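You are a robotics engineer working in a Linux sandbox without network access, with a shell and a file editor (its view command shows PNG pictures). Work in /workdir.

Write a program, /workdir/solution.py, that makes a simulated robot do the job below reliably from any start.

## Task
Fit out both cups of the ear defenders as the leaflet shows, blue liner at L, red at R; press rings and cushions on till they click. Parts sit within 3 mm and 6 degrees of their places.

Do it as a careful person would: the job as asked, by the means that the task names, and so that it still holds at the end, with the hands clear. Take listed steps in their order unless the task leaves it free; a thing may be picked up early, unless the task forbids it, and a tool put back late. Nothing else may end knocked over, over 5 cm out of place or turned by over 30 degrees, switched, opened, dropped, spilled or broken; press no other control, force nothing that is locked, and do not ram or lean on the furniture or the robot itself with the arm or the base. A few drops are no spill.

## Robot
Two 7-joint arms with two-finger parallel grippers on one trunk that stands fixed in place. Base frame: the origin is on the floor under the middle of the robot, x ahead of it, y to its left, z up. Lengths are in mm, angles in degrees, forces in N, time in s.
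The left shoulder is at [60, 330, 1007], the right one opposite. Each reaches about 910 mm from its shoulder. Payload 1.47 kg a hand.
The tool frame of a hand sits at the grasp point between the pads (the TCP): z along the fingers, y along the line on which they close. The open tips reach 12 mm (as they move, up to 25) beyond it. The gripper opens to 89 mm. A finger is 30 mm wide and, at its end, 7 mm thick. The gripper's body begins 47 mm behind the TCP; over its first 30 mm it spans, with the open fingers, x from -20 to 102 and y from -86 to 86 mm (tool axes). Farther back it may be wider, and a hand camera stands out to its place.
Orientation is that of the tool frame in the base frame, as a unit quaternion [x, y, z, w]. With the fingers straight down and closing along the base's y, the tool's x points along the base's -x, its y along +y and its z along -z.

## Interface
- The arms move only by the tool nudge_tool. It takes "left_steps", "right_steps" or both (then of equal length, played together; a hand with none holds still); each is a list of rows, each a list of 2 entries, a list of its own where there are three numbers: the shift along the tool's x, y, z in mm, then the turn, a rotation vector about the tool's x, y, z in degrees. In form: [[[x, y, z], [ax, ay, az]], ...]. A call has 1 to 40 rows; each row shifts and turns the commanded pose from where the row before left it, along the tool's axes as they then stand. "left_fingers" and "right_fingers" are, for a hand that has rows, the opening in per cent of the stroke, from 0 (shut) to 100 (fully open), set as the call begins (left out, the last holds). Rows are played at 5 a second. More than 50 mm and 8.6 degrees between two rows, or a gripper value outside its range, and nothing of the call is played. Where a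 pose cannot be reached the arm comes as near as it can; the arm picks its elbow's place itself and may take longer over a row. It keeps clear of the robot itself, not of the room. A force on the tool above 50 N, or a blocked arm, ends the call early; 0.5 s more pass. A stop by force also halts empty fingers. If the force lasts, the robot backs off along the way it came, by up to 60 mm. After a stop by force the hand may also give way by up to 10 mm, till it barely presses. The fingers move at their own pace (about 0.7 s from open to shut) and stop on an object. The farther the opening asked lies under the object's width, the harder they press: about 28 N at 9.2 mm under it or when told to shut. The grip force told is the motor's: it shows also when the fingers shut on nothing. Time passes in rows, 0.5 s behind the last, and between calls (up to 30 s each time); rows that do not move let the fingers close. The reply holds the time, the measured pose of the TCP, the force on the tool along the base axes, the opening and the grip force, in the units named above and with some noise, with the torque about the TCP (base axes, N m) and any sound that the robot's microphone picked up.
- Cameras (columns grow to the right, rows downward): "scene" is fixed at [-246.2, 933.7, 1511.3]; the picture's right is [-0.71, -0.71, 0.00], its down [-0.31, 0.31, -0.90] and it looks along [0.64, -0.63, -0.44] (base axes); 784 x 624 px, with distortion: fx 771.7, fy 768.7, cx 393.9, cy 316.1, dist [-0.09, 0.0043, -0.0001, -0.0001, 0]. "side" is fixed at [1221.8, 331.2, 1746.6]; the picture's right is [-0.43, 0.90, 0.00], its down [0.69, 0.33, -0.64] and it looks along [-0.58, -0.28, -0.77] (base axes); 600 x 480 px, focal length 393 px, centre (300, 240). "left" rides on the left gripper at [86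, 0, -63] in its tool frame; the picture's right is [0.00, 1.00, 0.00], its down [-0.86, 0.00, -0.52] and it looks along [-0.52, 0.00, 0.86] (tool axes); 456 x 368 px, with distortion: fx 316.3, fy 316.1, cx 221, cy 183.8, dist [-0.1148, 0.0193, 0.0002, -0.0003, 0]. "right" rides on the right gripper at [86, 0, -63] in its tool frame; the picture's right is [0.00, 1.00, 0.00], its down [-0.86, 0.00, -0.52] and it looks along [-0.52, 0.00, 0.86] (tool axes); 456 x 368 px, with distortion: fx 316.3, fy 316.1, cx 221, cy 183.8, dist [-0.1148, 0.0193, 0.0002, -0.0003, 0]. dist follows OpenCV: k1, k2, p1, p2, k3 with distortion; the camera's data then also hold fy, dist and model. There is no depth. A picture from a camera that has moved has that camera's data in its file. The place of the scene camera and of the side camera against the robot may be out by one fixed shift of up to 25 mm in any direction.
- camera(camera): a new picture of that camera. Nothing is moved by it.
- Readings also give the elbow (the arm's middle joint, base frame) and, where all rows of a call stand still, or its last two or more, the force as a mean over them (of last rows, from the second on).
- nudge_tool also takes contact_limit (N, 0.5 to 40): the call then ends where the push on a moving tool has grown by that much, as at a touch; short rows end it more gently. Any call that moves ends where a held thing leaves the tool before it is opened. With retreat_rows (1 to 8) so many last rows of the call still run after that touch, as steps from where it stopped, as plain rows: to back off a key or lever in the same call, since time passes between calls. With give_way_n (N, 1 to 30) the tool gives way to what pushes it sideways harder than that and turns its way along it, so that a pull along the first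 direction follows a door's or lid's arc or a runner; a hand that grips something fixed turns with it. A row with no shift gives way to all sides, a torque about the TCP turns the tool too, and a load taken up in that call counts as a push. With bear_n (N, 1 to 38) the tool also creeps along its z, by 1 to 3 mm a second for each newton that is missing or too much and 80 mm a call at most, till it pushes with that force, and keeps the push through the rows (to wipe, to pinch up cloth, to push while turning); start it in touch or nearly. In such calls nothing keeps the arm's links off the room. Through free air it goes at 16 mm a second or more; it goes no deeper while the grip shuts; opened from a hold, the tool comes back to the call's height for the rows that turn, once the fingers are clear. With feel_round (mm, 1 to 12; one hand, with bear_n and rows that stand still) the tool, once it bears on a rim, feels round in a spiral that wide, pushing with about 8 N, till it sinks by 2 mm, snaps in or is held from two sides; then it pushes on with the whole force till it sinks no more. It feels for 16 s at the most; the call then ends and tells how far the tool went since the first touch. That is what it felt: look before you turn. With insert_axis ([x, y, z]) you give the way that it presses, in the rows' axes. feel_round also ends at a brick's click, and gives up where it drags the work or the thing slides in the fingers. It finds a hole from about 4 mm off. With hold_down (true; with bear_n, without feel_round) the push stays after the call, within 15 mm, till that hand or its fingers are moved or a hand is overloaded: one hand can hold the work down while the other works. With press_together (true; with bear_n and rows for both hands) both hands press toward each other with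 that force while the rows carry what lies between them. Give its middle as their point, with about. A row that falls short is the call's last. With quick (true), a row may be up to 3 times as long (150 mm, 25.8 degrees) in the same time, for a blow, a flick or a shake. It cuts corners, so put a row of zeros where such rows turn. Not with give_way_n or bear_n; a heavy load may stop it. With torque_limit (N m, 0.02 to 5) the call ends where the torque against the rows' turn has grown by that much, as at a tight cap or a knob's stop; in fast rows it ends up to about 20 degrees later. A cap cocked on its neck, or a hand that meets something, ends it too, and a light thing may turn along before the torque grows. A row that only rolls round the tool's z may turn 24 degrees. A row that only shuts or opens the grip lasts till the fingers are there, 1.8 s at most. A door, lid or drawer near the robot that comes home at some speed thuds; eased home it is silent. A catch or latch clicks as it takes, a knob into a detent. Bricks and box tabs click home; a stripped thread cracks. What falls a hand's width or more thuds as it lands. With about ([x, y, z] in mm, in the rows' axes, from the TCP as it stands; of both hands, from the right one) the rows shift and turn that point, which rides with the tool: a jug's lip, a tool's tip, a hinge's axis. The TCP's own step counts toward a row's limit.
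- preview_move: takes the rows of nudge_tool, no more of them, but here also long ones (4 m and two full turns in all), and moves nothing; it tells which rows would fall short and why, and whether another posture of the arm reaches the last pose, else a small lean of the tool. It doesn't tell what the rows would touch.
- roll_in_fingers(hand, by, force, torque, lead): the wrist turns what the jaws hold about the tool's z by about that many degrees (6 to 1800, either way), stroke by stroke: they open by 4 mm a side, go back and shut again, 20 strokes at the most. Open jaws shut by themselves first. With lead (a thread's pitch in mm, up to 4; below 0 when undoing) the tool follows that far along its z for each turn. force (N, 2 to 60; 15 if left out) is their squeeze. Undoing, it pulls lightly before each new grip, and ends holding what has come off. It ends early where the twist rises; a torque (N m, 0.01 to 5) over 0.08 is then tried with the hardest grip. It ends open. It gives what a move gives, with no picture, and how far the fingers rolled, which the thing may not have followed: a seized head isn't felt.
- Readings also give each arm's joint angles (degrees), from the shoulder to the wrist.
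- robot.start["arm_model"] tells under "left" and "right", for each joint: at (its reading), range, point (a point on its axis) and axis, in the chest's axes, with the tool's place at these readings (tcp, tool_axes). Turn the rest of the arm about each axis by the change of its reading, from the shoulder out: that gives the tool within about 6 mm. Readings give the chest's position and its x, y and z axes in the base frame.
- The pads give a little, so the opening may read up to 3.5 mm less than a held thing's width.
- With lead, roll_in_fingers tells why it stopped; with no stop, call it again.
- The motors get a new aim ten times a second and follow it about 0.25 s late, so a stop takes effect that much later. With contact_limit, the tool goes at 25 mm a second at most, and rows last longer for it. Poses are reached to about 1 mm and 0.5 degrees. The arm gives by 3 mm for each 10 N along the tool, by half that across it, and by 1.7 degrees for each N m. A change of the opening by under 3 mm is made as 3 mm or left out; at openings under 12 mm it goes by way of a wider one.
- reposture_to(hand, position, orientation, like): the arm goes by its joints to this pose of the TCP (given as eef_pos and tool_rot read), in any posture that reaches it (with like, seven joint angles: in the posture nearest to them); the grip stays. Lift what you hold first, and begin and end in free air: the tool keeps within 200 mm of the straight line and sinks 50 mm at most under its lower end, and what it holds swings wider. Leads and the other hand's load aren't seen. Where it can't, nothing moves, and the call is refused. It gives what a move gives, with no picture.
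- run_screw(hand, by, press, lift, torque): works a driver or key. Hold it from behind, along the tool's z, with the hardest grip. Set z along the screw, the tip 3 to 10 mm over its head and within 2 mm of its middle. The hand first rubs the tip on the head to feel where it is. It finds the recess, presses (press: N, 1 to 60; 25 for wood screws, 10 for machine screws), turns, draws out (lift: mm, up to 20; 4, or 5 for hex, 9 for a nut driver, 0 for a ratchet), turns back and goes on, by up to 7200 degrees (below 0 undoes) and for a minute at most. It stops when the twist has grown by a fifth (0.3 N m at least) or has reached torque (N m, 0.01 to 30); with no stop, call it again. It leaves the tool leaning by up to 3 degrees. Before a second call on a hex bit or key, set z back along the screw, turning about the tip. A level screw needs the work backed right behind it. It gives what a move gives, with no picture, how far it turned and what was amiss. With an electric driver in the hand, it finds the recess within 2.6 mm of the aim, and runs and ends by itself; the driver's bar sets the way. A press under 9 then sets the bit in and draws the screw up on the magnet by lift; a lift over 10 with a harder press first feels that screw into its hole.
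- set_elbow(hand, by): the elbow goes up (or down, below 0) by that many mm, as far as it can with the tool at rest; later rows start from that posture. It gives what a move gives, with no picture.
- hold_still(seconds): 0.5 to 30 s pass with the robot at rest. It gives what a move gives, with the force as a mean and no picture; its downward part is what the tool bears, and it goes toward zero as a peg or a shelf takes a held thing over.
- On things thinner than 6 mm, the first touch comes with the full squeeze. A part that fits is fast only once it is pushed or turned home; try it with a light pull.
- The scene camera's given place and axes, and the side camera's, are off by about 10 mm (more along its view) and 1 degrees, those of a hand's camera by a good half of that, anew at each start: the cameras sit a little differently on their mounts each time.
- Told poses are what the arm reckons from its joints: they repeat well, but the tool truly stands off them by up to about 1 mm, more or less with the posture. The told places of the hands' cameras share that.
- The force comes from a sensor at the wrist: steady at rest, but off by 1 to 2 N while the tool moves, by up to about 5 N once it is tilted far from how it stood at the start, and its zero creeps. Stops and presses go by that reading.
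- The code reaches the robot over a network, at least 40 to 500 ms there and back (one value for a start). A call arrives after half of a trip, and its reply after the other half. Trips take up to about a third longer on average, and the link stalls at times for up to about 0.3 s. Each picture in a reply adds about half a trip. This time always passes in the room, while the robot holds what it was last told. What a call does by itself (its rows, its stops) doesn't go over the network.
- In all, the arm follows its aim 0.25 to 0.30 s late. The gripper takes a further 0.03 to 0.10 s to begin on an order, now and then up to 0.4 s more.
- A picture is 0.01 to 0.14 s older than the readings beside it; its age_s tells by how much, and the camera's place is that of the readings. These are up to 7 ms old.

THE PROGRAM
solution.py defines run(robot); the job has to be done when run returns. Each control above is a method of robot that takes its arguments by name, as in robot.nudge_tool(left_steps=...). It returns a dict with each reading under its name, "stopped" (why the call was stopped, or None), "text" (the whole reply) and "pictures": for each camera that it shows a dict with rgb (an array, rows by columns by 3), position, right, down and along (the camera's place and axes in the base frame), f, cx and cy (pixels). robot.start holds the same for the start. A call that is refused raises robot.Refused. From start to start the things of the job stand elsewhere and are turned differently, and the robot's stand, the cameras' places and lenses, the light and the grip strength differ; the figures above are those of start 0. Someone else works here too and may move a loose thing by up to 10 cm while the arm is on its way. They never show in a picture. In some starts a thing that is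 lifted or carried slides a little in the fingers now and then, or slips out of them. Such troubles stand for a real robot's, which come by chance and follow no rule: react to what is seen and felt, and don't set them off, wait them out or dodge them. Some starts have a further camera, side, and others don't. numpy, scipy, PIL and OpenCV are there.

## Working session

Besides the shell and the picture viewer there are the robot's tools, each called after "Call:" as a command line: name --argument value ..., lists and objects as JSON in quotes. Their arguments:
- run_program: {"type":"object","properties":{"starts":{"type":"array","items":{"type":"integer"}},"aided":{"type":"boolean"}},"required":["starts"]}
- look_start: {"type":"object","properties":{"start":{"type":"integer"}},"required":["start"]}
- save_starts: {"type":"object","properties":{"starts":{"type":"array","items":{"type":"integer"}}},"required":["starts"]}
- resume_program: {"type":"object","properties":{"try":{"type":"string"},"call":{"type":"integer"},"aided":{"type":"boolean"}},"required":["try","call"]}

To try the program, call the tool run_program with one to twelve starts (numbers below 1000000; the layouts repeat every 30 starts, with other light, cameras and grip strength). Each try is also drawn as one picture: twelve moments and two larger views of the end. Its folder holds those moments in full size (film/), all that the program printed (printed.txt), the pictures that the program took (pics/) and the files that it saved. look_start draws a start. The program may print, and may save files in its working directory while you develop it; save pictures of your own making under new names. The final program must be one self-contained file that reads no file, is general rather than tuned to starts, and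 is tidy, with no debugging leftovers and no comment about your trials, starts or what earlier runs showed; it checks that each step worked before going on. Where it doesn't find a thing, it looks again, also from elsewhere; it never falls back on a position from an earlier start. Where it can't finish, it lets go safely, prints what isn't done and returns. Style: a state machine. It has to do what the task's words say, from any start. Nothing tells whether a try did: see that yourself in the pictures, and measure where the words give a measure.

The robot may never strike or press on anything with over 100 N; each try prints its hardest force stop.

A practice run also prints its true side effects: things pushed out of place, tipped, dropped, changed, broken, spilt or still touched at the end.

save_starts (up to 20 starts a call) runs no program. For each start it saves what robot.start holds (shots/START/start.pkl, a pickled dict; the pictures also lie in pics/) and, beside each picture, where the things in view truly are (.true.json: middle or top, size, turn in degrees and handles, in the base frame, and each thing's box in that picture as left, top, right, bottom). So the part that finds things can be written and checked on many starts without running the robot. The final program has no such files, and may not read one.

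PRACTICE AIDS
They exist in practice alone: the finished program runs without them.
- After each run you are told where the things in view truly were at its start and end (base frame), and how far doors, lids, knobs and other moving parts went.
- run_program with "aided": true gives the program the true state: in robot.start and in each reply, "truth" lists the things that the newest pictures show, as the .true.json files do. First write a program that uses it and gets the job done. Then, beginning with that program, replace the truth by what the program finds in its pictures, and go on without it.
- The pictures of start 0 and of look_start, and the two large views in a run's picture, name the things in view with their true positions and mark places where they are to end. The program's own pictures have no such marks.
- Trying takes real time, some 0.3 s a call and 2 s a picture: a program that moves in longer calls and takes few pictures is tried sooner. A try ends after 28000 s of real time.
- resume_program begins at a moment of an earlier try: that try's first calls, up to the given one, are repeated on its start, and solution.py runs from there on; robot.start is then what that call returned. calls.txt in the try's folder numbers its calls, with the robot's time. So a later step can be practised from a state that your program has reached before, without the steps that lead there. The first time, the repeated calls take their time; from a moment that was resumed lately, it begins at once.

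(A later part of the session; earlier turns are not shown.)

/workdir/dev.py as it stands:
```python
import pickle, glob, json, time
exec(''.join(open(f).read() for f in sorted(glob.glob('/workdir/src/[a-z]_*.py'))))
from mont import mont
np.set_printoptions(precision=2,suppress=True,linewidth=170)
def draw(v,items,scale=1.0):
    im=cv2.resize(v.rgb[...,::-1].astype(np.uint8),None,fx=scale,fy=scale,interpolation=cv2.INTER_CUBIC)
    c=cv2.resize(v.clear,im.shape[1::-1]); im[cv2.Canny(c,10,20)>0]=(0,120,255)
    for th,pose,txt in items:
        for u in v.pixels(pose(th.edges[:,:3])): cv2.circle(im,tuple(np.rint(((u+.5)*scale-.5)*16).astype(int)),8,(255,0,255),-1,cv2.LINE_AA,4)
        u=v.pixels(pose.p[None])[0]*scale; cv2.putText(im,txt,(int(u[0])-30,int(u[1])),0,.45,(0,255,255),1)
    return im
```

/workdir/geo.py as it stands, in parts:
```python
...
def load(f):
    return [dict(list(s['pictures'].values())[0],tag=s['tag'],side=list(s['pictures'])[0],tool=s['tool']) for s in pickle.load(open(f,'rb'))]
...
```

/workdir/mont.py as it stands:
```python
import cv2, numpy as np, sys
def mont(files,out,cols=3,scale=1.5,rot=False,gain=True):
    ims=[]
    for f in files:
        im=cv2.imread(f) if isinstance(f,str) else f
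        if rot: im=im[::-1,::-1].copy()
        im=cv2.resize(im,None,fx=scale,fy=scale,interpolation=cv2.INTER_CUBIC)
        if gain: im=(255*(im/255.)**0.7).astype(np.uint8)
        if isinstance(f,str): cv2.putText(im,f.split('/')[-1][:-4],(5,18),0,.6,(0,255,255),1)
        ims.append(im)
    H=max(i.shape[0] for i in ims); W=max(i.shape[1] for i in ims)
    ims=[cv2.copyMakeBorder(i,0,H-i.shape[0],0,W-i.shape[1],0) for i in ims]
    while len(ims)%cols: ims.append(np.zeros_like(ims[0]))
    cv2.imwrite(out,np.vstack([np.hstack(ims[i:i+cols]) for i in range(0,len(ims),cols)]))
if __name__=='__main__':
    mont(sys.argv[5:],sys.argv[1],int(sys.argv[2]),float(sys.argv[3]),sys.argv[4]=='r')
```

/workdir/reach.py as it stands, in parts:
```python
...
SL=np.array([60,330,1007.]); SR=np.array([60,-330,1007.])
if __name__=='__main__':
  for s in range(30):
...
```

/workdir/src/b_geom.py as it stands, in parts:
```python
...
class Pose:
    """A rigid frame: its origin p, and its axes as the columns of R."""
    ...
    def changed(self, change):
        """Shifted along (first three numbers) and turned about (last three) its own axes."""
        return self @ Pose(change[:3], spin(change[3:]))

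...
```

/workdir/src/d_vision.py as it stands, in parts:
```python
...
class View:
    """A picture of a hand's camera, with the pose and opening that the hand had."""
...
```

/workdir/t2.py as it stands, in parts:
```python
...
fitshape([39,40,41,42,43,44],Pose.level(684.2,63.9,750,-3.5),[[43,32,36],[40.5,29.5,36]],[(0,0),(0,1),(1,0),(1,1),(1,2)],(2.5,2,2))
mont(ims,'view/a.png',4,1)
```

```bash
cd /workdir; cat > lg.sh <<'E'
#!/bin/bash
# compact log: lg.sh run from to
sed -n "${2:-1},${3:-\$}p" runs/$1*/log.txt | sed -E "s/ elb \[[^]]*\] j7 -?[0-9]+//; s/the force on the tool changed.*//; s/\{'contact_limit': ([0-9.]+)\}/cl\1/; s/stopped in row ([0-9]+) \((left|right) hand\)/STOP\1/; s/o=None//; s/ +/ /g" | cut -c1-${4:-150}
E
chmod +x lg.sh; grep -n mount runs/005_start6/log.txt; grep -o 'elb \[[^]]*\]' runs/005_start6/log.txt | awk 'NR%25==1' | tr '\n' ' '; echo; ./lg.sh 005 68 215 | grep -v picture | grep -E '##|cl[0-9]|n3 o=|STOP|sound|held'
```

```text
33:## mount [  3.   -3.1 -14. ] [-10.6   3.2  -0.1] 0.875 8
65:## mount [ 0.  -2.9 -2.2] [-6.1  0.6  3.6] 1.0 18
elb [  -4  343 1297] elb [ 316  277 1149] elb [ 294  169 1094] elb [ 286  253 1184] elb [ 297  153 1040] elb [ 183 -102 1155] elb [ 177 -172 1230] elb [ 194 -129 1181] elb [ 207 -207 1235] 
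## find 0.55 0.96 [671.4 220. 754. ] -3.7 0.0
 58.4 l n15 cl3 tips [669.5 220.6 753.9] yaw -4 open 72.0 g 0.0 F [-0.1, 0.0, 0.5] STOP14: 
## floor 753.9024157469945
 64.1 l n3 o=46 tips [670.2 219.8 761. ] yaw -4 open 47.7 g 2.6 F [-0.3, -0.2, 1.9] 
## find 0.37 0.56 [671.4 227. 814.1] -6.1 8.3
## in hand [-0.2 6.3 0.4] [-0.2 8.3 -2.4]
## find 0.36 0.61 [573.2 74.9 816.2] -8.9 1.2
## in hand [-0. -0.1 -0.4] [0.3 1.2 0.2]
## find 0.66 0.59 [650.4 64.4 750. ] -7.2 0.0
## find 0.74 0.89 [653. 61.5 790.5] -1.8 2.6
## over cup [ 2.9 -2.6 40.5] [-1.8 1.9 5.5]
 76.7 l n15 cl3 tips [647.6 57.6 785.9] yaw -5 open 47.7 g 2.0 F [0.1, 0.2, 0.7] STOP10: 
## foot at [-0.1 -0.5 29.2] [0.2 0.1 0.2]
## find 0.72 0.69 [652.4 63.5 781.7] -1.9 6.5
## seen [ 2.1 -0.6 31.7] [ 0.3 -6.5 5.3]
 78.7 l n3 o=64 tips [645.8 57.6 788.2] yaw -5 open 63.6 g 0.0 F [-0.3, -0.1, 0.1] 
## [('damper pad', [649.0, 63.0, 762.0], -98.0, 0)]
 90.4 l n28 cl3 tips [649.8 64.4 769.3] yaw -7 open 0.0 g 23.1 F [-0.2, 0.0, -0.1] STOP23: 
## top 19.255368622812284
 92.7 l n16 cl6 tips [650.1 64.1 767.7] yaw -7 open 0.0 g 21.9 F [-0.3, 0.1, 1.7] STOP8: 
## pressed 6 17.650859302515755
## [('damper pad', [649.0, 62.0, 762.0], -99.0, 0)]
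## find 0.53 0.86 [671.9 314.9 754. ] 4.1 0.0
 106.8 l n15 cl3 tips [669.7 314.8 754.1] yaw 4 open 72.9 g 0.0 F [-0.4, 0.4, 0.9] STOP14: 
## floor 754.1249468977003
 109.8 l n3 o=52 tips [669.9 314.5 760.7] yaw 4 open 52.5 g 1.1 F [-0.1, -0.3, 0.5] 
## find 0.5 0.97 [669.2 317.5 807.9] 2.6 11.8
## in hand [-2.5 2.5 -6.2] [-2.1 11.6 -1.2]
## find 0.61 0.95 [551.7 -57.6 816.6] -9.0 4.2
## in hand [-0. -0.5 0.6] [-2.9 2.8 0. ]
## find 0.58 0.67 [628.6 -65.5 750. ] -10.0 0.0
## find 0.76 0.82 [628.8 -66.2 790.3] -9.5 0.9
## over cup [ 0.3 -0.6 40.3] [0.1 0.9 0.4]
 124.5 l n15 cl3 tips [626.5 -68.7 787.9] yaw -13 open 52.5 g 0.6 F [-0.2, 0.2, 0.7] STOP13: 
## foot at [ 1. -0.3 26. ] [-0.5 -0.1 0.2]
## find 0.74 1.0 [628.7 -67.1 778.7] -9.7 5.1
## seen [ 0.3 -1.6 28.7] [-5. 0.6 0.3]
 126.3 l n3 o=64 tips [624.5 -68.6 789.3] yaw -13 open 64.5 g 0.1 F [-0.1, -0.3, -0.1] 
## [('damper pad', [628.0, -69.0, 762.0], -99.0, 0)]
 139.8 l n28 cl3 tips [622.6 -62.7 769.3] yaw -10 open 0.0 g 20.9 F [0.0, 0.0, 0.0] STOP23: 
## top 19.250056759218637
 141.9 l n16 cl6 tips [622.8 -63.1 767.8] yaw -10 open 0.0 g 22.4 F [-0.4, 0.4, 1.2] STOP7: 
## pressed 6 17.750056759218637
## [('damper pad', [628.0, -69.0, 762.0], -99.0, 0)]
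## find 0.72 0.68 [568.5 220.1 754. ] -6.2 0.0
 153.1 l n12 cl3 tips [566. 219.9 754.2] yaw -6 open 73.3 g 0.4 F [-0.6, -0.5, 1.0] STOP12: 
## floor 754.2147959997194
 158.8 l n3 o=46 tips [566.5 220.5 756.8] yaw -6 open 46.8 g 1.8 F [0.1, -0.2, 0.4] 
## find 0.52 0.59 [568.9 226.3 810.7] -4.8 6.9
## in hand [-0.3 6.7 -3.1] [-0.5 6.9 1.5]
## find 0.5 0.46 [571.9 73.6 815.1] -8.0 6.5
## in hand [ 0.1 -0.6 -1.9] [-1.8 6.5 1. ]
## find 0.67 0.59 [648.5 63.2 750. ] -6.9 0.0
## find 0.86 0.89 [647.7 63. 792.3] -7.2 11.4
## over cup [-0.8 -0.3 42.3] [-4.9 10.3 0.1]
 170.7 l n15 cl3 tips [643.9 57.2 787. ] yaw -12 open 46.8 g 1.5 F [-0.1, 0.0, 0.4] STOP9: 
## foot at [-0.3 -0.4 30.1] [-0. 0. 0.2]
## find 0.77 0.72 [646.8 61.7 783.5] -5.3 6.6
## seen [-1.4 -1.7 33.5] [-6.2 2.2 1.7]
 172.5 l n3 o=64 tips [641.7 57.4 789.5] yaw -12 open 64.5 g 0.1 F [-0.1, 0.1, -0.2] 
## [('cup liner', [646.0, 61.0, 775.0], -99.0, 0)]
 182.2 l n28 cl3 tips [647.6 62. 777.9] yaw -7 open 0.0 g 21.6 F [-0.4, -0.1, 0.5] STOP20: 
## top 27.852854064839903
 184.8 l n16 cl6 tips [647.9 62.2 775. ] yaw -7 open 0.0 g 22.5 F [-0.1, 0.3, 3.0] STOP9: 
## pressed 6 24.950930668821456
## [('cup liner', [645.0, 61.0, 775.0], -99.0, 0)]
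## find 0.89 0.67 [568.6 314.1 754. ] 0.1 0.0
 197.0 l n12 cl3 tips [566.4 314. 753.9] yaw 0 open 73.3 g 0.0 F [-0.1, -0.3, 0.4] STOP12: 
## floor 753.9284152738583
 202.4 l n3 o=52 tips [567.4 313.8 758. ] yaw -0 open 52.5 g 1.1 F [0.1, -0.3, 0.0] 
```

```bash
cd /workdir; ./lg.sh 005 215 500 130 | grep -v picture | grep -E '## (top|pre|foot|seen|over|in|\[|[a-z]*:)|cl[0-9]|n3 o=|STOP|sound|held|stop' | grep -v "cl3 tips.*75[34]" | cut -c1-170 | head -75; grep -n -i -E "click|sound|heard" runs/005_start6/log.txt | cut -c1-60,200-420 | head; cat > vw.py <<'E'
from dev import *
import sys
def views(run):
    f=glob.glob(f'runs/{run}*/views.pkl')[0]; out=[]
    for i,d in enumerate(pickle.load(open(f,'rb'))):
        v=View(d['picture'],Pose(*d['tool']),d['opening'],Pose(*d['mount'])); v.d=d; v.index=i; out.append(v)
    return out
if __name__=='__main__':
    V=views(sys.argv[1]); ids=[i for i in eval(sys.argv[2]) if i<len(V)]; ims=[]
    for i in ids:
        im=V[i].rgb[...,::-1].astype(np.uint8).copy(); cv2.putText(im,str(i),(5,25),0,.9,(0,255,255),2); ims.append(im)
    mont(ims,'view/a.png',int(sys.argv[3]) if len(sys.argv)>3 else 5,float(sys.argv[4]) if len(sys.argv)>4 else .7)
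E
python3 vw.py 005 "[0,2,10,11,12,13,14,15,24,25,26,27,28,29,31,32,33,38,39,40,41,42,43,44,52,53,54,55,56,58]" 6 .66
```

```text
## in hand [ -2.4 2.1 -10.3] [-7.6 10.9 2.4]
 208.0 l n15 tips [550.1 -33. 828.7] yaw -15 open 52.1 g 0.0 F [0.0, 0.0, 0.0] STOP13: the held thing left the tool; the commanded
## in hand [-1.6 9.1 -1.6] [ 1.4 -1.5 3.7]
## over cup [ 2.3 -4.1 43.9] [ 4. -5. -2.9]
 217.1 l n15 cl3 tips [626. -79.8 783. ] yaw -18 open 52.1 g 0.1 F [0.0, 0.0, -0.2] 
## foot at [-1. -0.6 17.3] [ 0. -0.1 -0.4]
## seen [ 3.2 -1.2 20.6] [-0.4 -9. -1.8]
 218.9 l n3 o=64 tips [625.1 -78.9 785.1] yaw -17 open 64.0 g 0.0 F [0.0, 0.1, -0.2] 
## [('damper pad', [627.0, -69.0, 762.0], -98.0, 0)]
 228.9 l n28 cl3 tips [616.7 -63.9 769.3] yaw -6 open 0.0 g 21.4 F [0.1, 0.3, 0.0] STOP23: 
## top 19.25144889875537
 231.0 l n16 cl6 tips [616.6 -64.2 767.6] yaw -6 open 0.0 g 22.4 F [0.0, 0.2, 1.4] STOP7: 
## pressed 6 17.551448898755325
 233.8 l n3 o=70 tips [579.5 -57.9 815.7] yaw -6 open 69.9 g 0.0 F [0.2, 0.1, -0.5] 
## [('damper pad', [627.0, -69.0, 762.0], -98.0, 0)]
 253.6 r n3 o=54 tips [ 639.4 -199.8 761.4] yaw 2 open 64.0 g 25.1 F [-0.1, 0.2, 0.1] 
## in hand [-0.2 -1. 1.8] [-2.1 2.9 1.9]
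## in hand [ 0.3 -0.3 0.9] [-1.2 -1.4 -0.1]
## over cup [-0.1 1.6 37.4] [ 3.1 -2. -1.8]
 266.0 r n15 cl3 tips [642.7 63.8 790.5] yaw -12 open 64.0 g 25.2 F [-0.4, -0.1, 0.8] STOP6: 
## foot at [-0.4 0.5 35.7] [-0.1 -0.1 -0.2]
## seen [-0.1 1.6 33.7] [ 3.1 -1.9 -1.9]
 267.9 r n3 o=72 tips [641.6 63.9 792.3] yaw -12 open 72.0 g 0.0 F [-0.4, 0.0, 0.3] 
## [('cup liner', [645.0, 62.0, 775.0], -98.0, 0), ('clamp ring', [646.0, 63.0, 790.0], -99.0, 0)]
 276.1 r n28 cl3 tips [644.7 63. 792.7] yaw -8 open 44.1 g 0.1 F [-0.3, 0.0, 0.8] STOP12: 
## top 42.703964348469526
 278.4 r n16 cl8 tips [645.2 63.3 792.7] yaw -8 open 44.1 g 0.1 F [-0.4, -0.1, 1.3] STOP8: 
## pressed 8 42.69921478052504
 281.5 r n16 cl14 tips [644.9 63.1 792.7] yaw -9 open 46.8 g 0.3 F [-0.1, 0.0, 1.8] STOP12: 
## pressed 14 42.6985294460668
 285.3 r n16 cl20 tips [645.2 63.8 791.5] yaw -8 open 42.0 g 3.3 F [-0.6, 0.1, 0.6] STOP16: 
## pressed 20 41.49304334634644
 289.2 r n16 cl28 tips [647.3 64.3 791.2] yaw -9 open 42.0 g 2.8 F [-5.7, -2.3, 19.6] 
## pressed 28 41.178909258044314
 293.8 r n16 cl36 tips [650.6 65.8 790.8] yaw -9 open 47.2 g 10.6 F [-9.3, -5.2, 36.5] 
## pressed 36 40.834250574213
 295.0 r n3 tips [645.9 63.4 799. ] yaw -9 open 44.1 g 0.0 F [-0.3, 0.2, 0.1] STOP3: the held thing left the tool; the commanded p
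## [('cup liner', [644.0, 61.0, 775.0], -98.0, 0), ('clamp ring', [645.0, 61.0, 788.0], -97.0, 0)]
 313.9 r n3 o=54 tips [ 639.4 -295.4 758.2] yaw -3 open 64.0 g 25.3 F [-0.2, 0.1, -0.1] 
## in hand [ 0.6 -1. -2.8] [ 0.4 -1.9 7.4]
## in hand [-0. 1.6 3.7] [-0.2 1.4 -7. ]
## over cup [ 0.3 0.3 39.6] [-0.2 0.2 0.1]
 326.7 r n15 cl3 tips [626.1 -68.7 785.9] yaw -8 open 64.0 g 24.8 F [-0.4, 0.3, 0.6] STOP8: 
## foot at [ 0.3 0.5 32.5] [-0.1 0.2 0. ]
## seen [ 0.2 0.5 32.3] [-0.3 0. 0.1]
 328.5 r n3 o=72 tips [625.2 -68.4 787.6] yaw -8 open 72.0 g 0.2 F [-0.2, 0.1, 0.2] 
## [('damper pad', [627.0, -69.0, 762.0], -98.0, 0), ('clamp ring', [628.0, -69.0, 790.0], -98.0, 0)]
 336.6 r n28 cl3 tips [627.5 -68.3 792.7] yaw -8 open 44.1 g 0.2 F [-0.3, 0.3, 0.7] STOP12: 
## top 42.699180015818456
 338.6 r n16 cl8 tips [628. -67.9 792.7] yaw -8 open 44.3 g 0.6 F [0.0, 0.0, 0.9] STOP6: 
## pressed 8 42.720544964566784
 341.3 r n16 cl14 tips [628.2 -68. 792.6] yaw -8 open 46.8 g 0.1 F [0.2, 0.7, 1.5] STOP10: 
## pressed 14 42.599428116872446
 344.7 r n16 cl20 tips [628.6 -68.4 792.6] yaw -8 open 42.0 g 4.6 F [-0.6, 0.4, 2.5] STOP13: 
## pressed 20 42.590814005108655
 348.6 r n16 cl28 tips [629.9 -67.9 791.3] yaw -8 open 42.0 g 5.7 F [-7.8, -3.4, 25.3] {'heard': 'snap'}
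## pressed 28 41.283153884114654
 353.1 r n16 cl36 tips [632.7 -67. 790.6] yaw -8 open 48.3 g 14.9 F [-13.5, -5.4, 45.9] 
## pressed 36 40.5748236283556
 354.5 r n3 tips [628.1 -68.4 798.8] yaw -8 open 43.7 g 0.1 F [-0.3, 0.3, -0.1] STOP3: the held thing left the tool; the commanded
## [('damper pad', [628.0, -70.0, 762.0], -98.0, 0), ('clamp ring', [628.0, -70.0, 788.0], -98.0, 0)]
 370.7 r n3 o=58 tips [ 535. -198.6 759.4] yaw -4 open 59.6 g 4.9 F [-0.5, 0.1, 1.9] 
## in hand [-1.2 -1.7 -5. ] [-0.7 4.9 6.8]
## in hand [-1.1 1.2 -2.7] [ 0.1 3. -3.7]
## over cup [ 2. -1.5 55.2] [-5.7 -8.5 -2.3]
 384.4 r n15 cl3 tips [645. 61.7 799.9] yaw -12 open 68.0 g 26.4 F [-0.1, 0.2, 1.0] STOP12: 
## foot at [ 0.4 0.3 35.3] [-0.1 0.1 0.2]
## seen [ 1.6 0.1 41.4] [ 1.6 -6.3 0.8]
 386.2 r n3 o=76 tips [643.6 61.8 801.7] yaw -12 open 76.0 g 0.0 F [-0.3, 0.4, 0.2] 
## [('cup liner', [646.0, 61.0, 775.0], -98.0, 0), ('clamp ring', [647.0, 61.0, 788.0], -98.0, 0), ('ear cushion', [647.0, 61.0, 8
 396.4 r n28 cl3 tips [646.2 60.9 810.8] yaw -7 open 44.1 g 0.2 F [-0.2, 0.3, 0.8] STOP9: 
## top 60.81129636375124
 398.7 r n16 cl8 tips [646.4 61. 810.8] yaw -7 open 44.1 g 0.1 F [-0.2, 0.1, 1.0] STOP8: 
## pressed 8 60.807654522421785
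 401.8 r n16 cl14 tips [646.7 61.3 810.7] yaw -7 open 44.1 g 0.1 F [0.3, 0.5, 2.2] STOP12: 
294: 285.3 r n16 o=None {'contact_limit': 20} tips [645.2  6ed by as much as was asked; the commanded pose now  {'heard': 'snap'}
350: 348.6 r n16 o=None {'contact_limit': 28} tips [629.9 -6
402: 405.7 r n16 o=None {'contact_limit': 20} tips [647.3  6
457: 465.5 r n16 o=None {'contact_limit': 20} tips [632.9 -6d by as much as was asked; the commanded pose now  {'heard': 'snap', 'stops so far': '1, the hardest at 51 N'}
```

View /workdir/view/a.png

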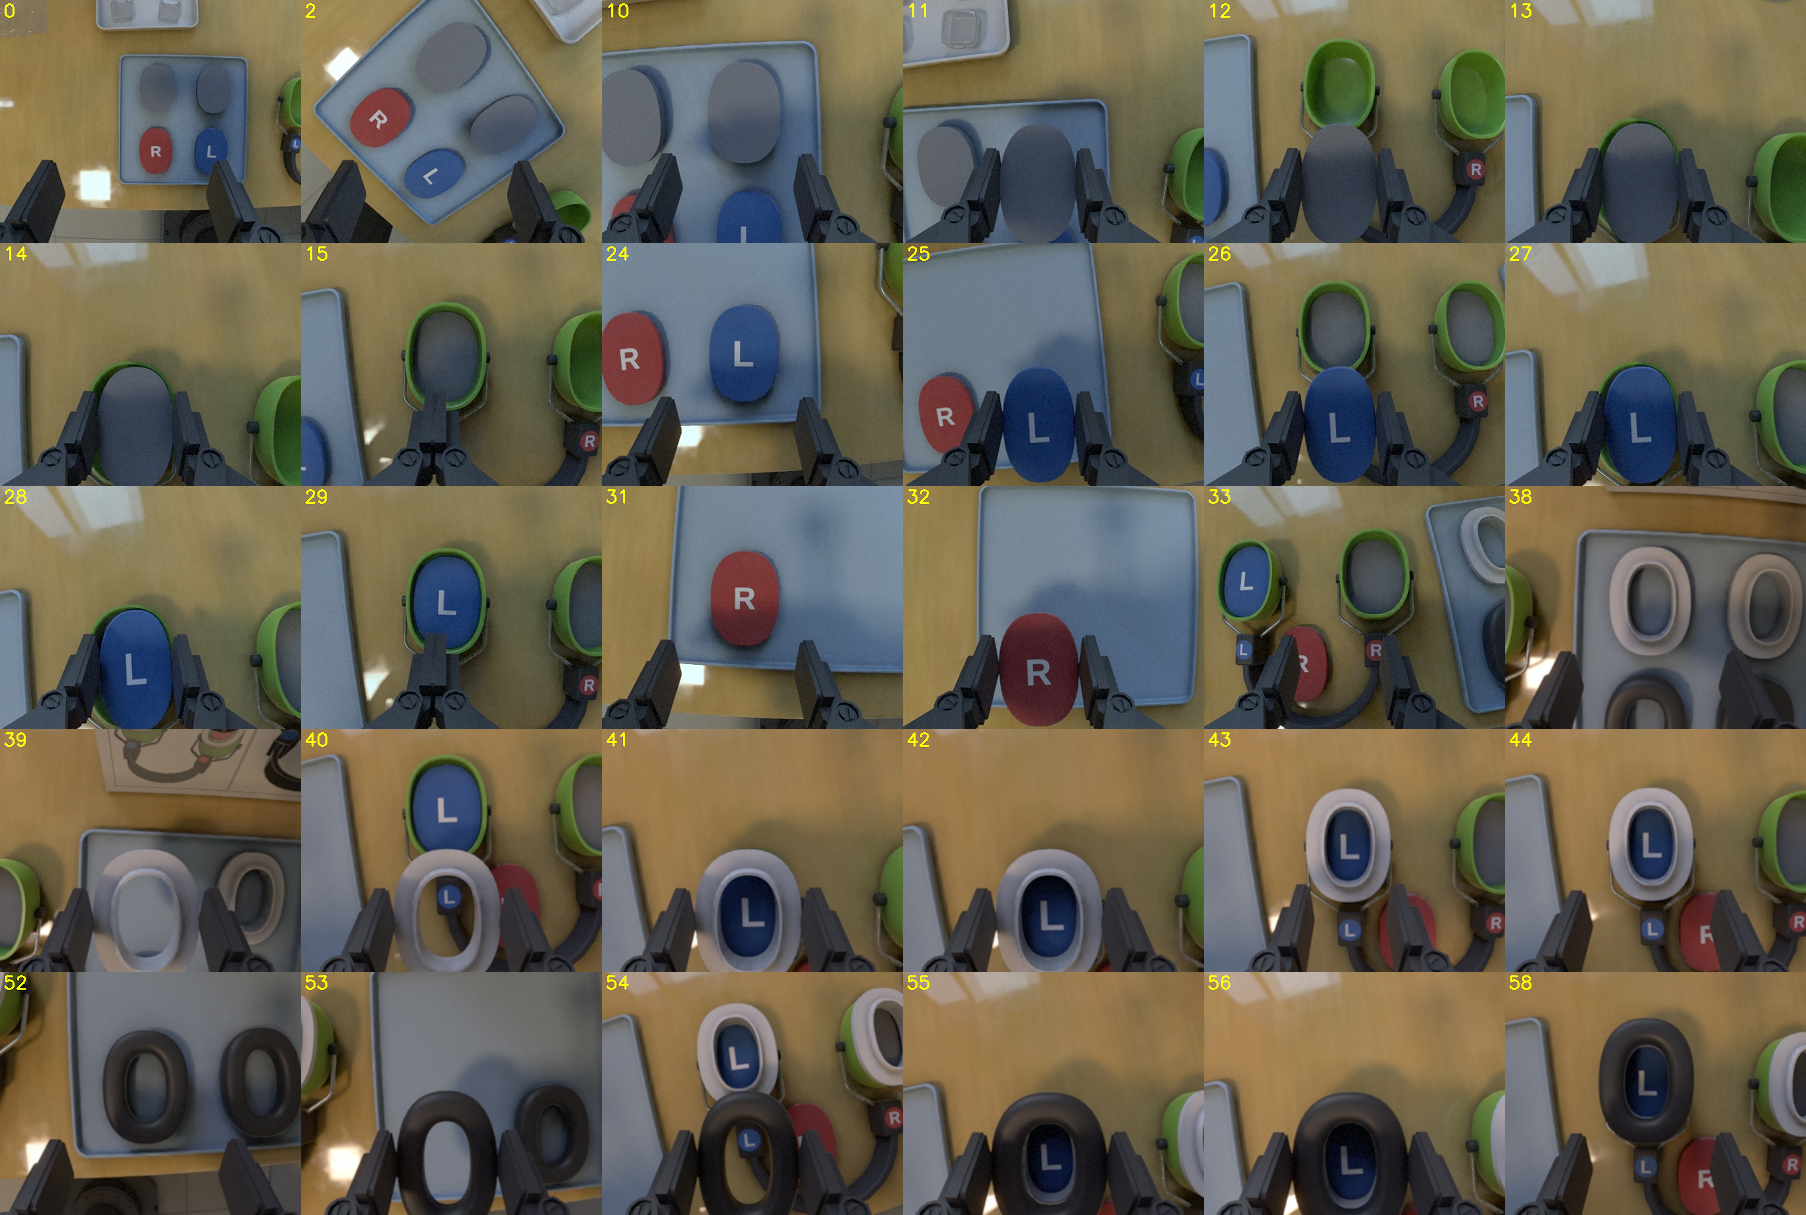

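```bash
cd /workdir && ls && wc -l src/* exp1.py dbg.py dev.py vw.py && cat src/a_head.py src/b_geom.py src/c_things.py src/d_vision.py
```

```text
dbg.py
dev.py
exp1.py
g1.pkl
g1.py
g2.py
geo.py
lg.sh
lib0.py
mont.py
pics
reach.py
runs
shots
solution.py
src
start0
t1.py
t2.py
tools_topview.py
truth_all.txt
view
vw.py
   13 src/a_head.py
   82 src/b_geom.py
   27 src/c_things.py
  156 src/d_vision.py
  143 src/e_hand.py
   66 exp1.py
   28 dbg.py
   11 dev.py
   12 vw.py
  538 total
"""Fit out a pair of ear defenders: damper pads, liners, clamp rings, cushions.

Lengths are in mm, angles in degrees, forces in N; places are in the robot's base frame.
"""
import math
from dataclasses import dataclass, field

import cv2
import numpy as np
from scipy.ndimage import gaussian_filter1d, maximum_filter
from scipy.optimize import least_squares
from scipy.spatial.transform import Rotation

# ---------------------------------------------------------------- geometry

UP = np.array([0.0, 0.0, 1.0])


def wrap(angle, period=360.0):
    return (angle + period / 2) % period - period / 2


def turn(axis, angle):
    return Rotation.from_euler(axis, angle, degrees=True).as_matrix()


def spin(vector):
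    return Rotation.from_rotvec(np.radians(vector)).as_matrix()


def spin_of(matrix):
    return np.degrees(Rotation.from_matrix(matrix).as_rotvec())


class Pose:
    """A rigid frame: its origin p, and its axes as the columns of R."""

    def __init__(self, p=(0, 0, 0), R=None):
        self.p = np.array(p, float)
        self.R = np.eye(3) if R is None else np.array(R, float)

    @staticmethod
    def level(x, y, z, yaw):
        return Pose((x, y, z), turn("z", yaw))

    def __matmul__(self, other):
        return Pose(self.p + self.R @ other.p, self.R @ other.R)

    def __call__(self, points):
        return np.asarray(points, float) @ self.R.T + self.p

    def inverse(self):
        return Pose(-self.R.T @ self.p, self.R.T)

    def shifted(self, shift):
        return Pose(self.p + shift, self.R)

    def changed(self, change):
        """Shifted along (first three numbers) and turned about (last three) its own axes."""
        return self @ Pose(change[:3], spin(change[3:]))

    def facing(self, heading):
        """The same pose of a two-ended thing, with its x toward the heading."""
        if abs(wrap(self.yaw - heading)) <= 90:
            return self
        return Pose(self.p, self.R @ turn("z", 180))

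    @property
    def yaw(self):
        return math.degrees(math.atan2(self.R[1, 0], self.R[0, 0]))

    @property
    def tilt(self):
        return math.degrees(math.acos(min(1.0, self.R[2, 2])))


def apart(a, b):
    return float(np.linalg.norm(np.asarray(a)[:2] - np.asarray(b)[:2]))


def loop(points, height):
    """An anticlockwise line as rows of x, y, z and the outward normal's x, y."""
    along = np.gradient(points, axis=0)
    along /= np.linalg.norm(along, axis=1)[:, None]
    return np.column_stack([points, np.full(len(points), height), along[:, 1], -along[:, 0]])


def oval(half_length, half_width, height, count=72):
    """The outline that cups and parts share: a superellipse, long along x."""
    t = (np.arange(-1, count + 1) + 0.5) * 2 * np.pi / count
    ray = np.column_stack([np.cos(t), np.sin(t)])
    ray /= (np.abs(ray) ** 2.4).sum(axis=1, keepdims=True) ** (1 / 2.4)
    return loop(ray * [half_length, half_width], height)[1:-1]


# ---------------------------------------------------------------- the things of the job

TABLE = 750.0                    # height of the table's top
TRAY_FLOOR = 4.0                 # over the table
CUP_RIM = 36.0                   # over the table
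CUP_SPACING = 132.0


@dataclass(frozen=True, eq=False)
class Shape:
    """Edges that a thing shows from above, in its own frame (origin in the middle of its foot)."""
    edges: np.ndarray
    face: np.ndarray             # points on its upper face, where its colour is read
    level: float                 # height of its main edge


def shape(face, *outlines):
    return Shape(np.vstack(outlines), face[:, :3], float(outlines[0][0, 2]))


PAD = shape(oval(30, 21, 16), oval(39, 28, 16))
LINER = shape(oval(30, 21, 10), oval(39, 28, 10))
RING = shape(oval(37, 26.5, 11), oval(43, 32, 11), oval(28.6, 17.7, 15.8, 48))
CUSHION = shape(oval(37, 26, 18), oval(44.6, 33.6, 13.4), oval(26.6, 15.6, 7.2, 48))
CUP = shape(oval(41.8, 30.8, CUP_RIM), oval(43.3, 32.3, CUP_RIM), oval(40.2, 29.2, CUP_RIM - 0.7, 48))


# ---------------------------------------------------------------- seeing

def finger_length(opening):
    """How far the tips reach beyond the TCP: the fingers swing on links."""
    return math.sqrt(55.0 ** 2 - (opening / 2 - 8.9) ** 2) - 30.2


def camera_pose(picture):
    axes = np.column_stack([picture["right"], picture["down"], picture["along"]])
    return Pose(picture["position"], Rotation.from_matrix(axes).as_matrix())


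class View:
    """A picture of a hand's camera, with the pose and opening that the hand had."""

    def __init__(self, picture, tool, opening, mount):
        self.picture, self.tool, self.opening = picture, tool, opening
        self.rgb = np.asarray(picture["rgb"], np.float32)
        root = np.sqrt(cv2.GaussianBlur(self.rgb, (0, 0), 0.7) + 6)
        r, g, b = np.moveaxis(root, 2, 0)
        # Colour counts for more than brightness, so that shadows give weak edges.
        self.tones = np.dstack([(r + g + b) / 3, 1.5 * (r - g), (r + g) / 2 - b]).astype(np.float32)
        slope = np.linalg.norm(np.gradient(self.tones, axis=1), axis=2)
        self.grain = max(0.02, float(np.median(slope)))
        self.set_mount(mount)

    def set_mount(self, mount):
        self.camera = self.tool @ mount
        self.clear = np.full(self.rgb.shape[:2], 255, np.uint8)
        tip, inner = finger_length(self.opening), self.opening / 2
        for side in (-1, 1):
            corners = [(x, side * y, z) for x in (-17, 17)
                       for y, z in ((inner - 1.5, tip + 2), (inner + 10, tip + 2),
                                    (inner - 1.5, tip - 55), (inner + 26, tip - 55))]
            hull = cv2.convexHull(self.pixels(self.tool(corners)).astype(np.int32))
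            cv2.fillConvexPoly(self.clear, hull, 0)
        self.clear[:3] = self.clear[-3:] = self.clear[:, :3] = self.clear[:, -3:] = 0

    def pixels(self, points, camera=None):
        camera, lens = camera or self.camera, self.picture
        local = (points - camera.p) @ camera.R
        depth = np.maximum(local[..., 2], 1.0)
        x, y = local[..., 0] / depth, local[..., 1] / depth
        k1, k2, p1, p2, k3 = lens.get("dist", np.zeros(5))
        r2 = np.minimum(x * x + y * y, 2.0)
        gain = 1 + r2 * (k1 + r2 * (k2 + r2 * k3))
        x, y = (x * gain + 2 * p1 * x * y + p2 * (r2 + 2 * x * x),
                y * gain + 2 * p2 * x * y + p1 * (r2 + 2 * y * y))
        return np.stack([lens["f"] * x + lens["cx"], lens.get("fy", lens["f"]) * y + lens["cy"]], -1)

    @staticmethod
    def read(image, pixels, how=cv2.INTER_LINEAR):
        grid = np.clip(pixels, -1000, 5000).astype(np.float32)
        if grid.ndim == 2:
            return View.read(image, grid[None], how)[0]
        return cv2.remap(image, grid[..., 0], grid[..., 1], how, borderMode=cv2.BORDER_REPLICATE)

    def shows(self, pixels):
        return self.read(self.clear, pixels, cv2.INTER_NEAREST) > 0

    def colour(self, points):
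        """The median colour at those of the points that are in sight, or None."""
        pixels = self.pixels(points)
        seen = self.shows(pixels)
        return np.median(self.read(self.rgb, pixels)[seen], axis=0) + 4 if seen.sum() >= 5 else None

    def plan(self, plane, half_size, step):
        """Pixels of a grid on the plane's x and y, and the grid's two scales."""
        xs, ys = (np.arange(-round(h / step), round(h / step) + 1) * step for h in half_size)
        grid = np.stack(np.meshgrid(xs, ys, [0.0], indexing="ij"), -1)[:, :, 0]
        return self.pixels(plane(grid)), xs, ys

    def search(self, thing, around, reach, yaws, step):
        """Poses near `around` whose outline runs along edges, as (score, pose), the best first."""
        size = np.linalg.norm(thing.edges[:, :2], axis=1).max() + 3 * step
        pixels, xs, ys = self.plan(around @ Pose(UP * thing.level), np.add(reach, size), step)
        per_cell = float(np.median(np.linalg.norm(np.diff(pixels, axis=0), axis=2)))
        tones = self.tones if per_cell < 1.5 else cv2.GaussianBlur(self.tones, (0, 0), per_cell / 3)
        plan, seen = self.read(tones, pixels), self.shows(pixels).astype(np.float32)
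        gx, gy = np.gradient(plan, axis=(0, 1))
        strength = (gx * gx + gy * gy).sum(2) + (4 * self.grain * max(1.0, per_cell) ** 0.5) ** 2
        fields = [seen * (gx * gx - gy * gy).sum(2) / strength, seen * 2 * (gx * gy).sum(2) / strength]
        fields = [cv2.GaussianBlur(f, (0, 0), 0.6) for f in fields]
        half = int(size / step)
        scores = []
        for yaw in yaws:
            R = turn("z", yaw)[:2, :2]
            cells = tuple(np.rint(thing.edges[:, :2] @ R.T / step).astype(int).T + half)
            nx, ny = (thing.edges[:, 3:] @ R.T).T
            sums = []
            for image, weight in zip(fields + [seen], (nx * nx - ny * ny, 2 * nx * ny, 1.0)):
                kernel = np.zeros((2 * half + 1, 2 * half + 1), np.float32)
                np.add.at(kernel, cells, weight)
                sums.append(cv2.matchTemplate(image, kernel, cv2.TM_CCORR))
            scores.append((sums[0] + sums[1]) / np.maximum(sums[2], 0.6 * len(nx)))
        best, which = np.max(scores, axis=0), np.argmax(scores, axis=0)
        peaks = np.argwhere((best == maximum_filter(best, int(6 / step) | 1)) & (best > 0.15))
        found = [(float(best[i, j]), around @ Pose.level(xs[i + half], ys[j + half], 0, yaws[which[i, j]]))
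                 for i, j in peaks]
        return sorted(found, key=lambda item: -item[0])

    def trace(self, thing, pose, reach):
        """The picture's edges within `reach` pixels of the outline.

        Gives the outline's points that found one, the edges' pixels and normals, and how many
        points were in sight.
        """
        points = thing.edges[:, :3]
        forward = np.column_stack([-thing.edges[:, 4], thing.edges[:, 3], np.zeros(len(points))])
        pixels = self.pixels(pose(points))
        along = self.pixels(pose(points + forward)) - pixels
        along /= np.linalg.norm(along, axis=1)[:, None] + 1e-9
        across = np.column_stack([along[:, 1], -along[:, 0]])
        offsets = np.arange(-reach - 1.5, reach + 1.6, 0.25)
        lines = pixels[:, None] + across[:, None] * offsets[:, None]
        profile = sum(self.read(self.tones, lines + k * along[:, None], cv2.INTER_CUBIC)
                      for k in (-2, -1, 0, 1, 2)) / 5
        slope = 4 * np.linalg.norm(gaussian_filter1d(profile, 2, axis=1, order=1), axis=2)
        is_peak = (slope == maximum_filter(slope, (1, 5))) & (np.abs(offsets) <= reach)
        is_peak &= slope > 2 * self.grain
        merit = is_peak * np.sqrt(slope) * np.exp(-0.5 * (offsets / reach) ** 2)
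        seen = self.shows(lines).all(axis=1)
        hit = seen & (merit.max(axis=1) > 0)
        edges = pixels + across * offsets[merit.argmax(axis=1)][:, None]
        return points[hit], edges[hit], across[hit], int(seen.sum())

    def misses(self, traced, pose, camera=None):
        points, edges, across, _ = traced
        return ((self.pixels(pose(points), camera) - edges) * across).sum(axis=1)

    def fit(self, thing, guess, slack, reaches=(4, 2.5, 2)):
        """The pose that lays the outline on the edges, and the share of it that they bear out.

        slack tells how far off the guess may be in each of its six freedoms (0: not at all).
        """
        slack = np.array(slack, float)
        change = np.zeros(6)
        for reach in reaches:
            traced = self.trace(thing, guess.changed(change * slack), reach)
            if len(traced[0]) < 15:
                return guess, 0.0

            def errors(x):
                return np.r_[soften(self.misses(traced, guess.changed(x * slack)), reach / 4), x]

            change = least_squares(errors, change, max_nfev=12, method="lm", diff_step=None).x
        pose = guess.changed(change * slack)
        good = np.sum(np.abs(self.misses(traced, pose)) < 1.0)
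        return pose, float(good / max(traced[3], 0.5 * len(thing.edges)))


def soften(misses, scale):
    """Residuals whose squares grow only as a logarithm, so that stray edges pull little."""
    return np.sign(misses) * np.sqrt(2 * np.log1p((misses / scale) ** 2))
```

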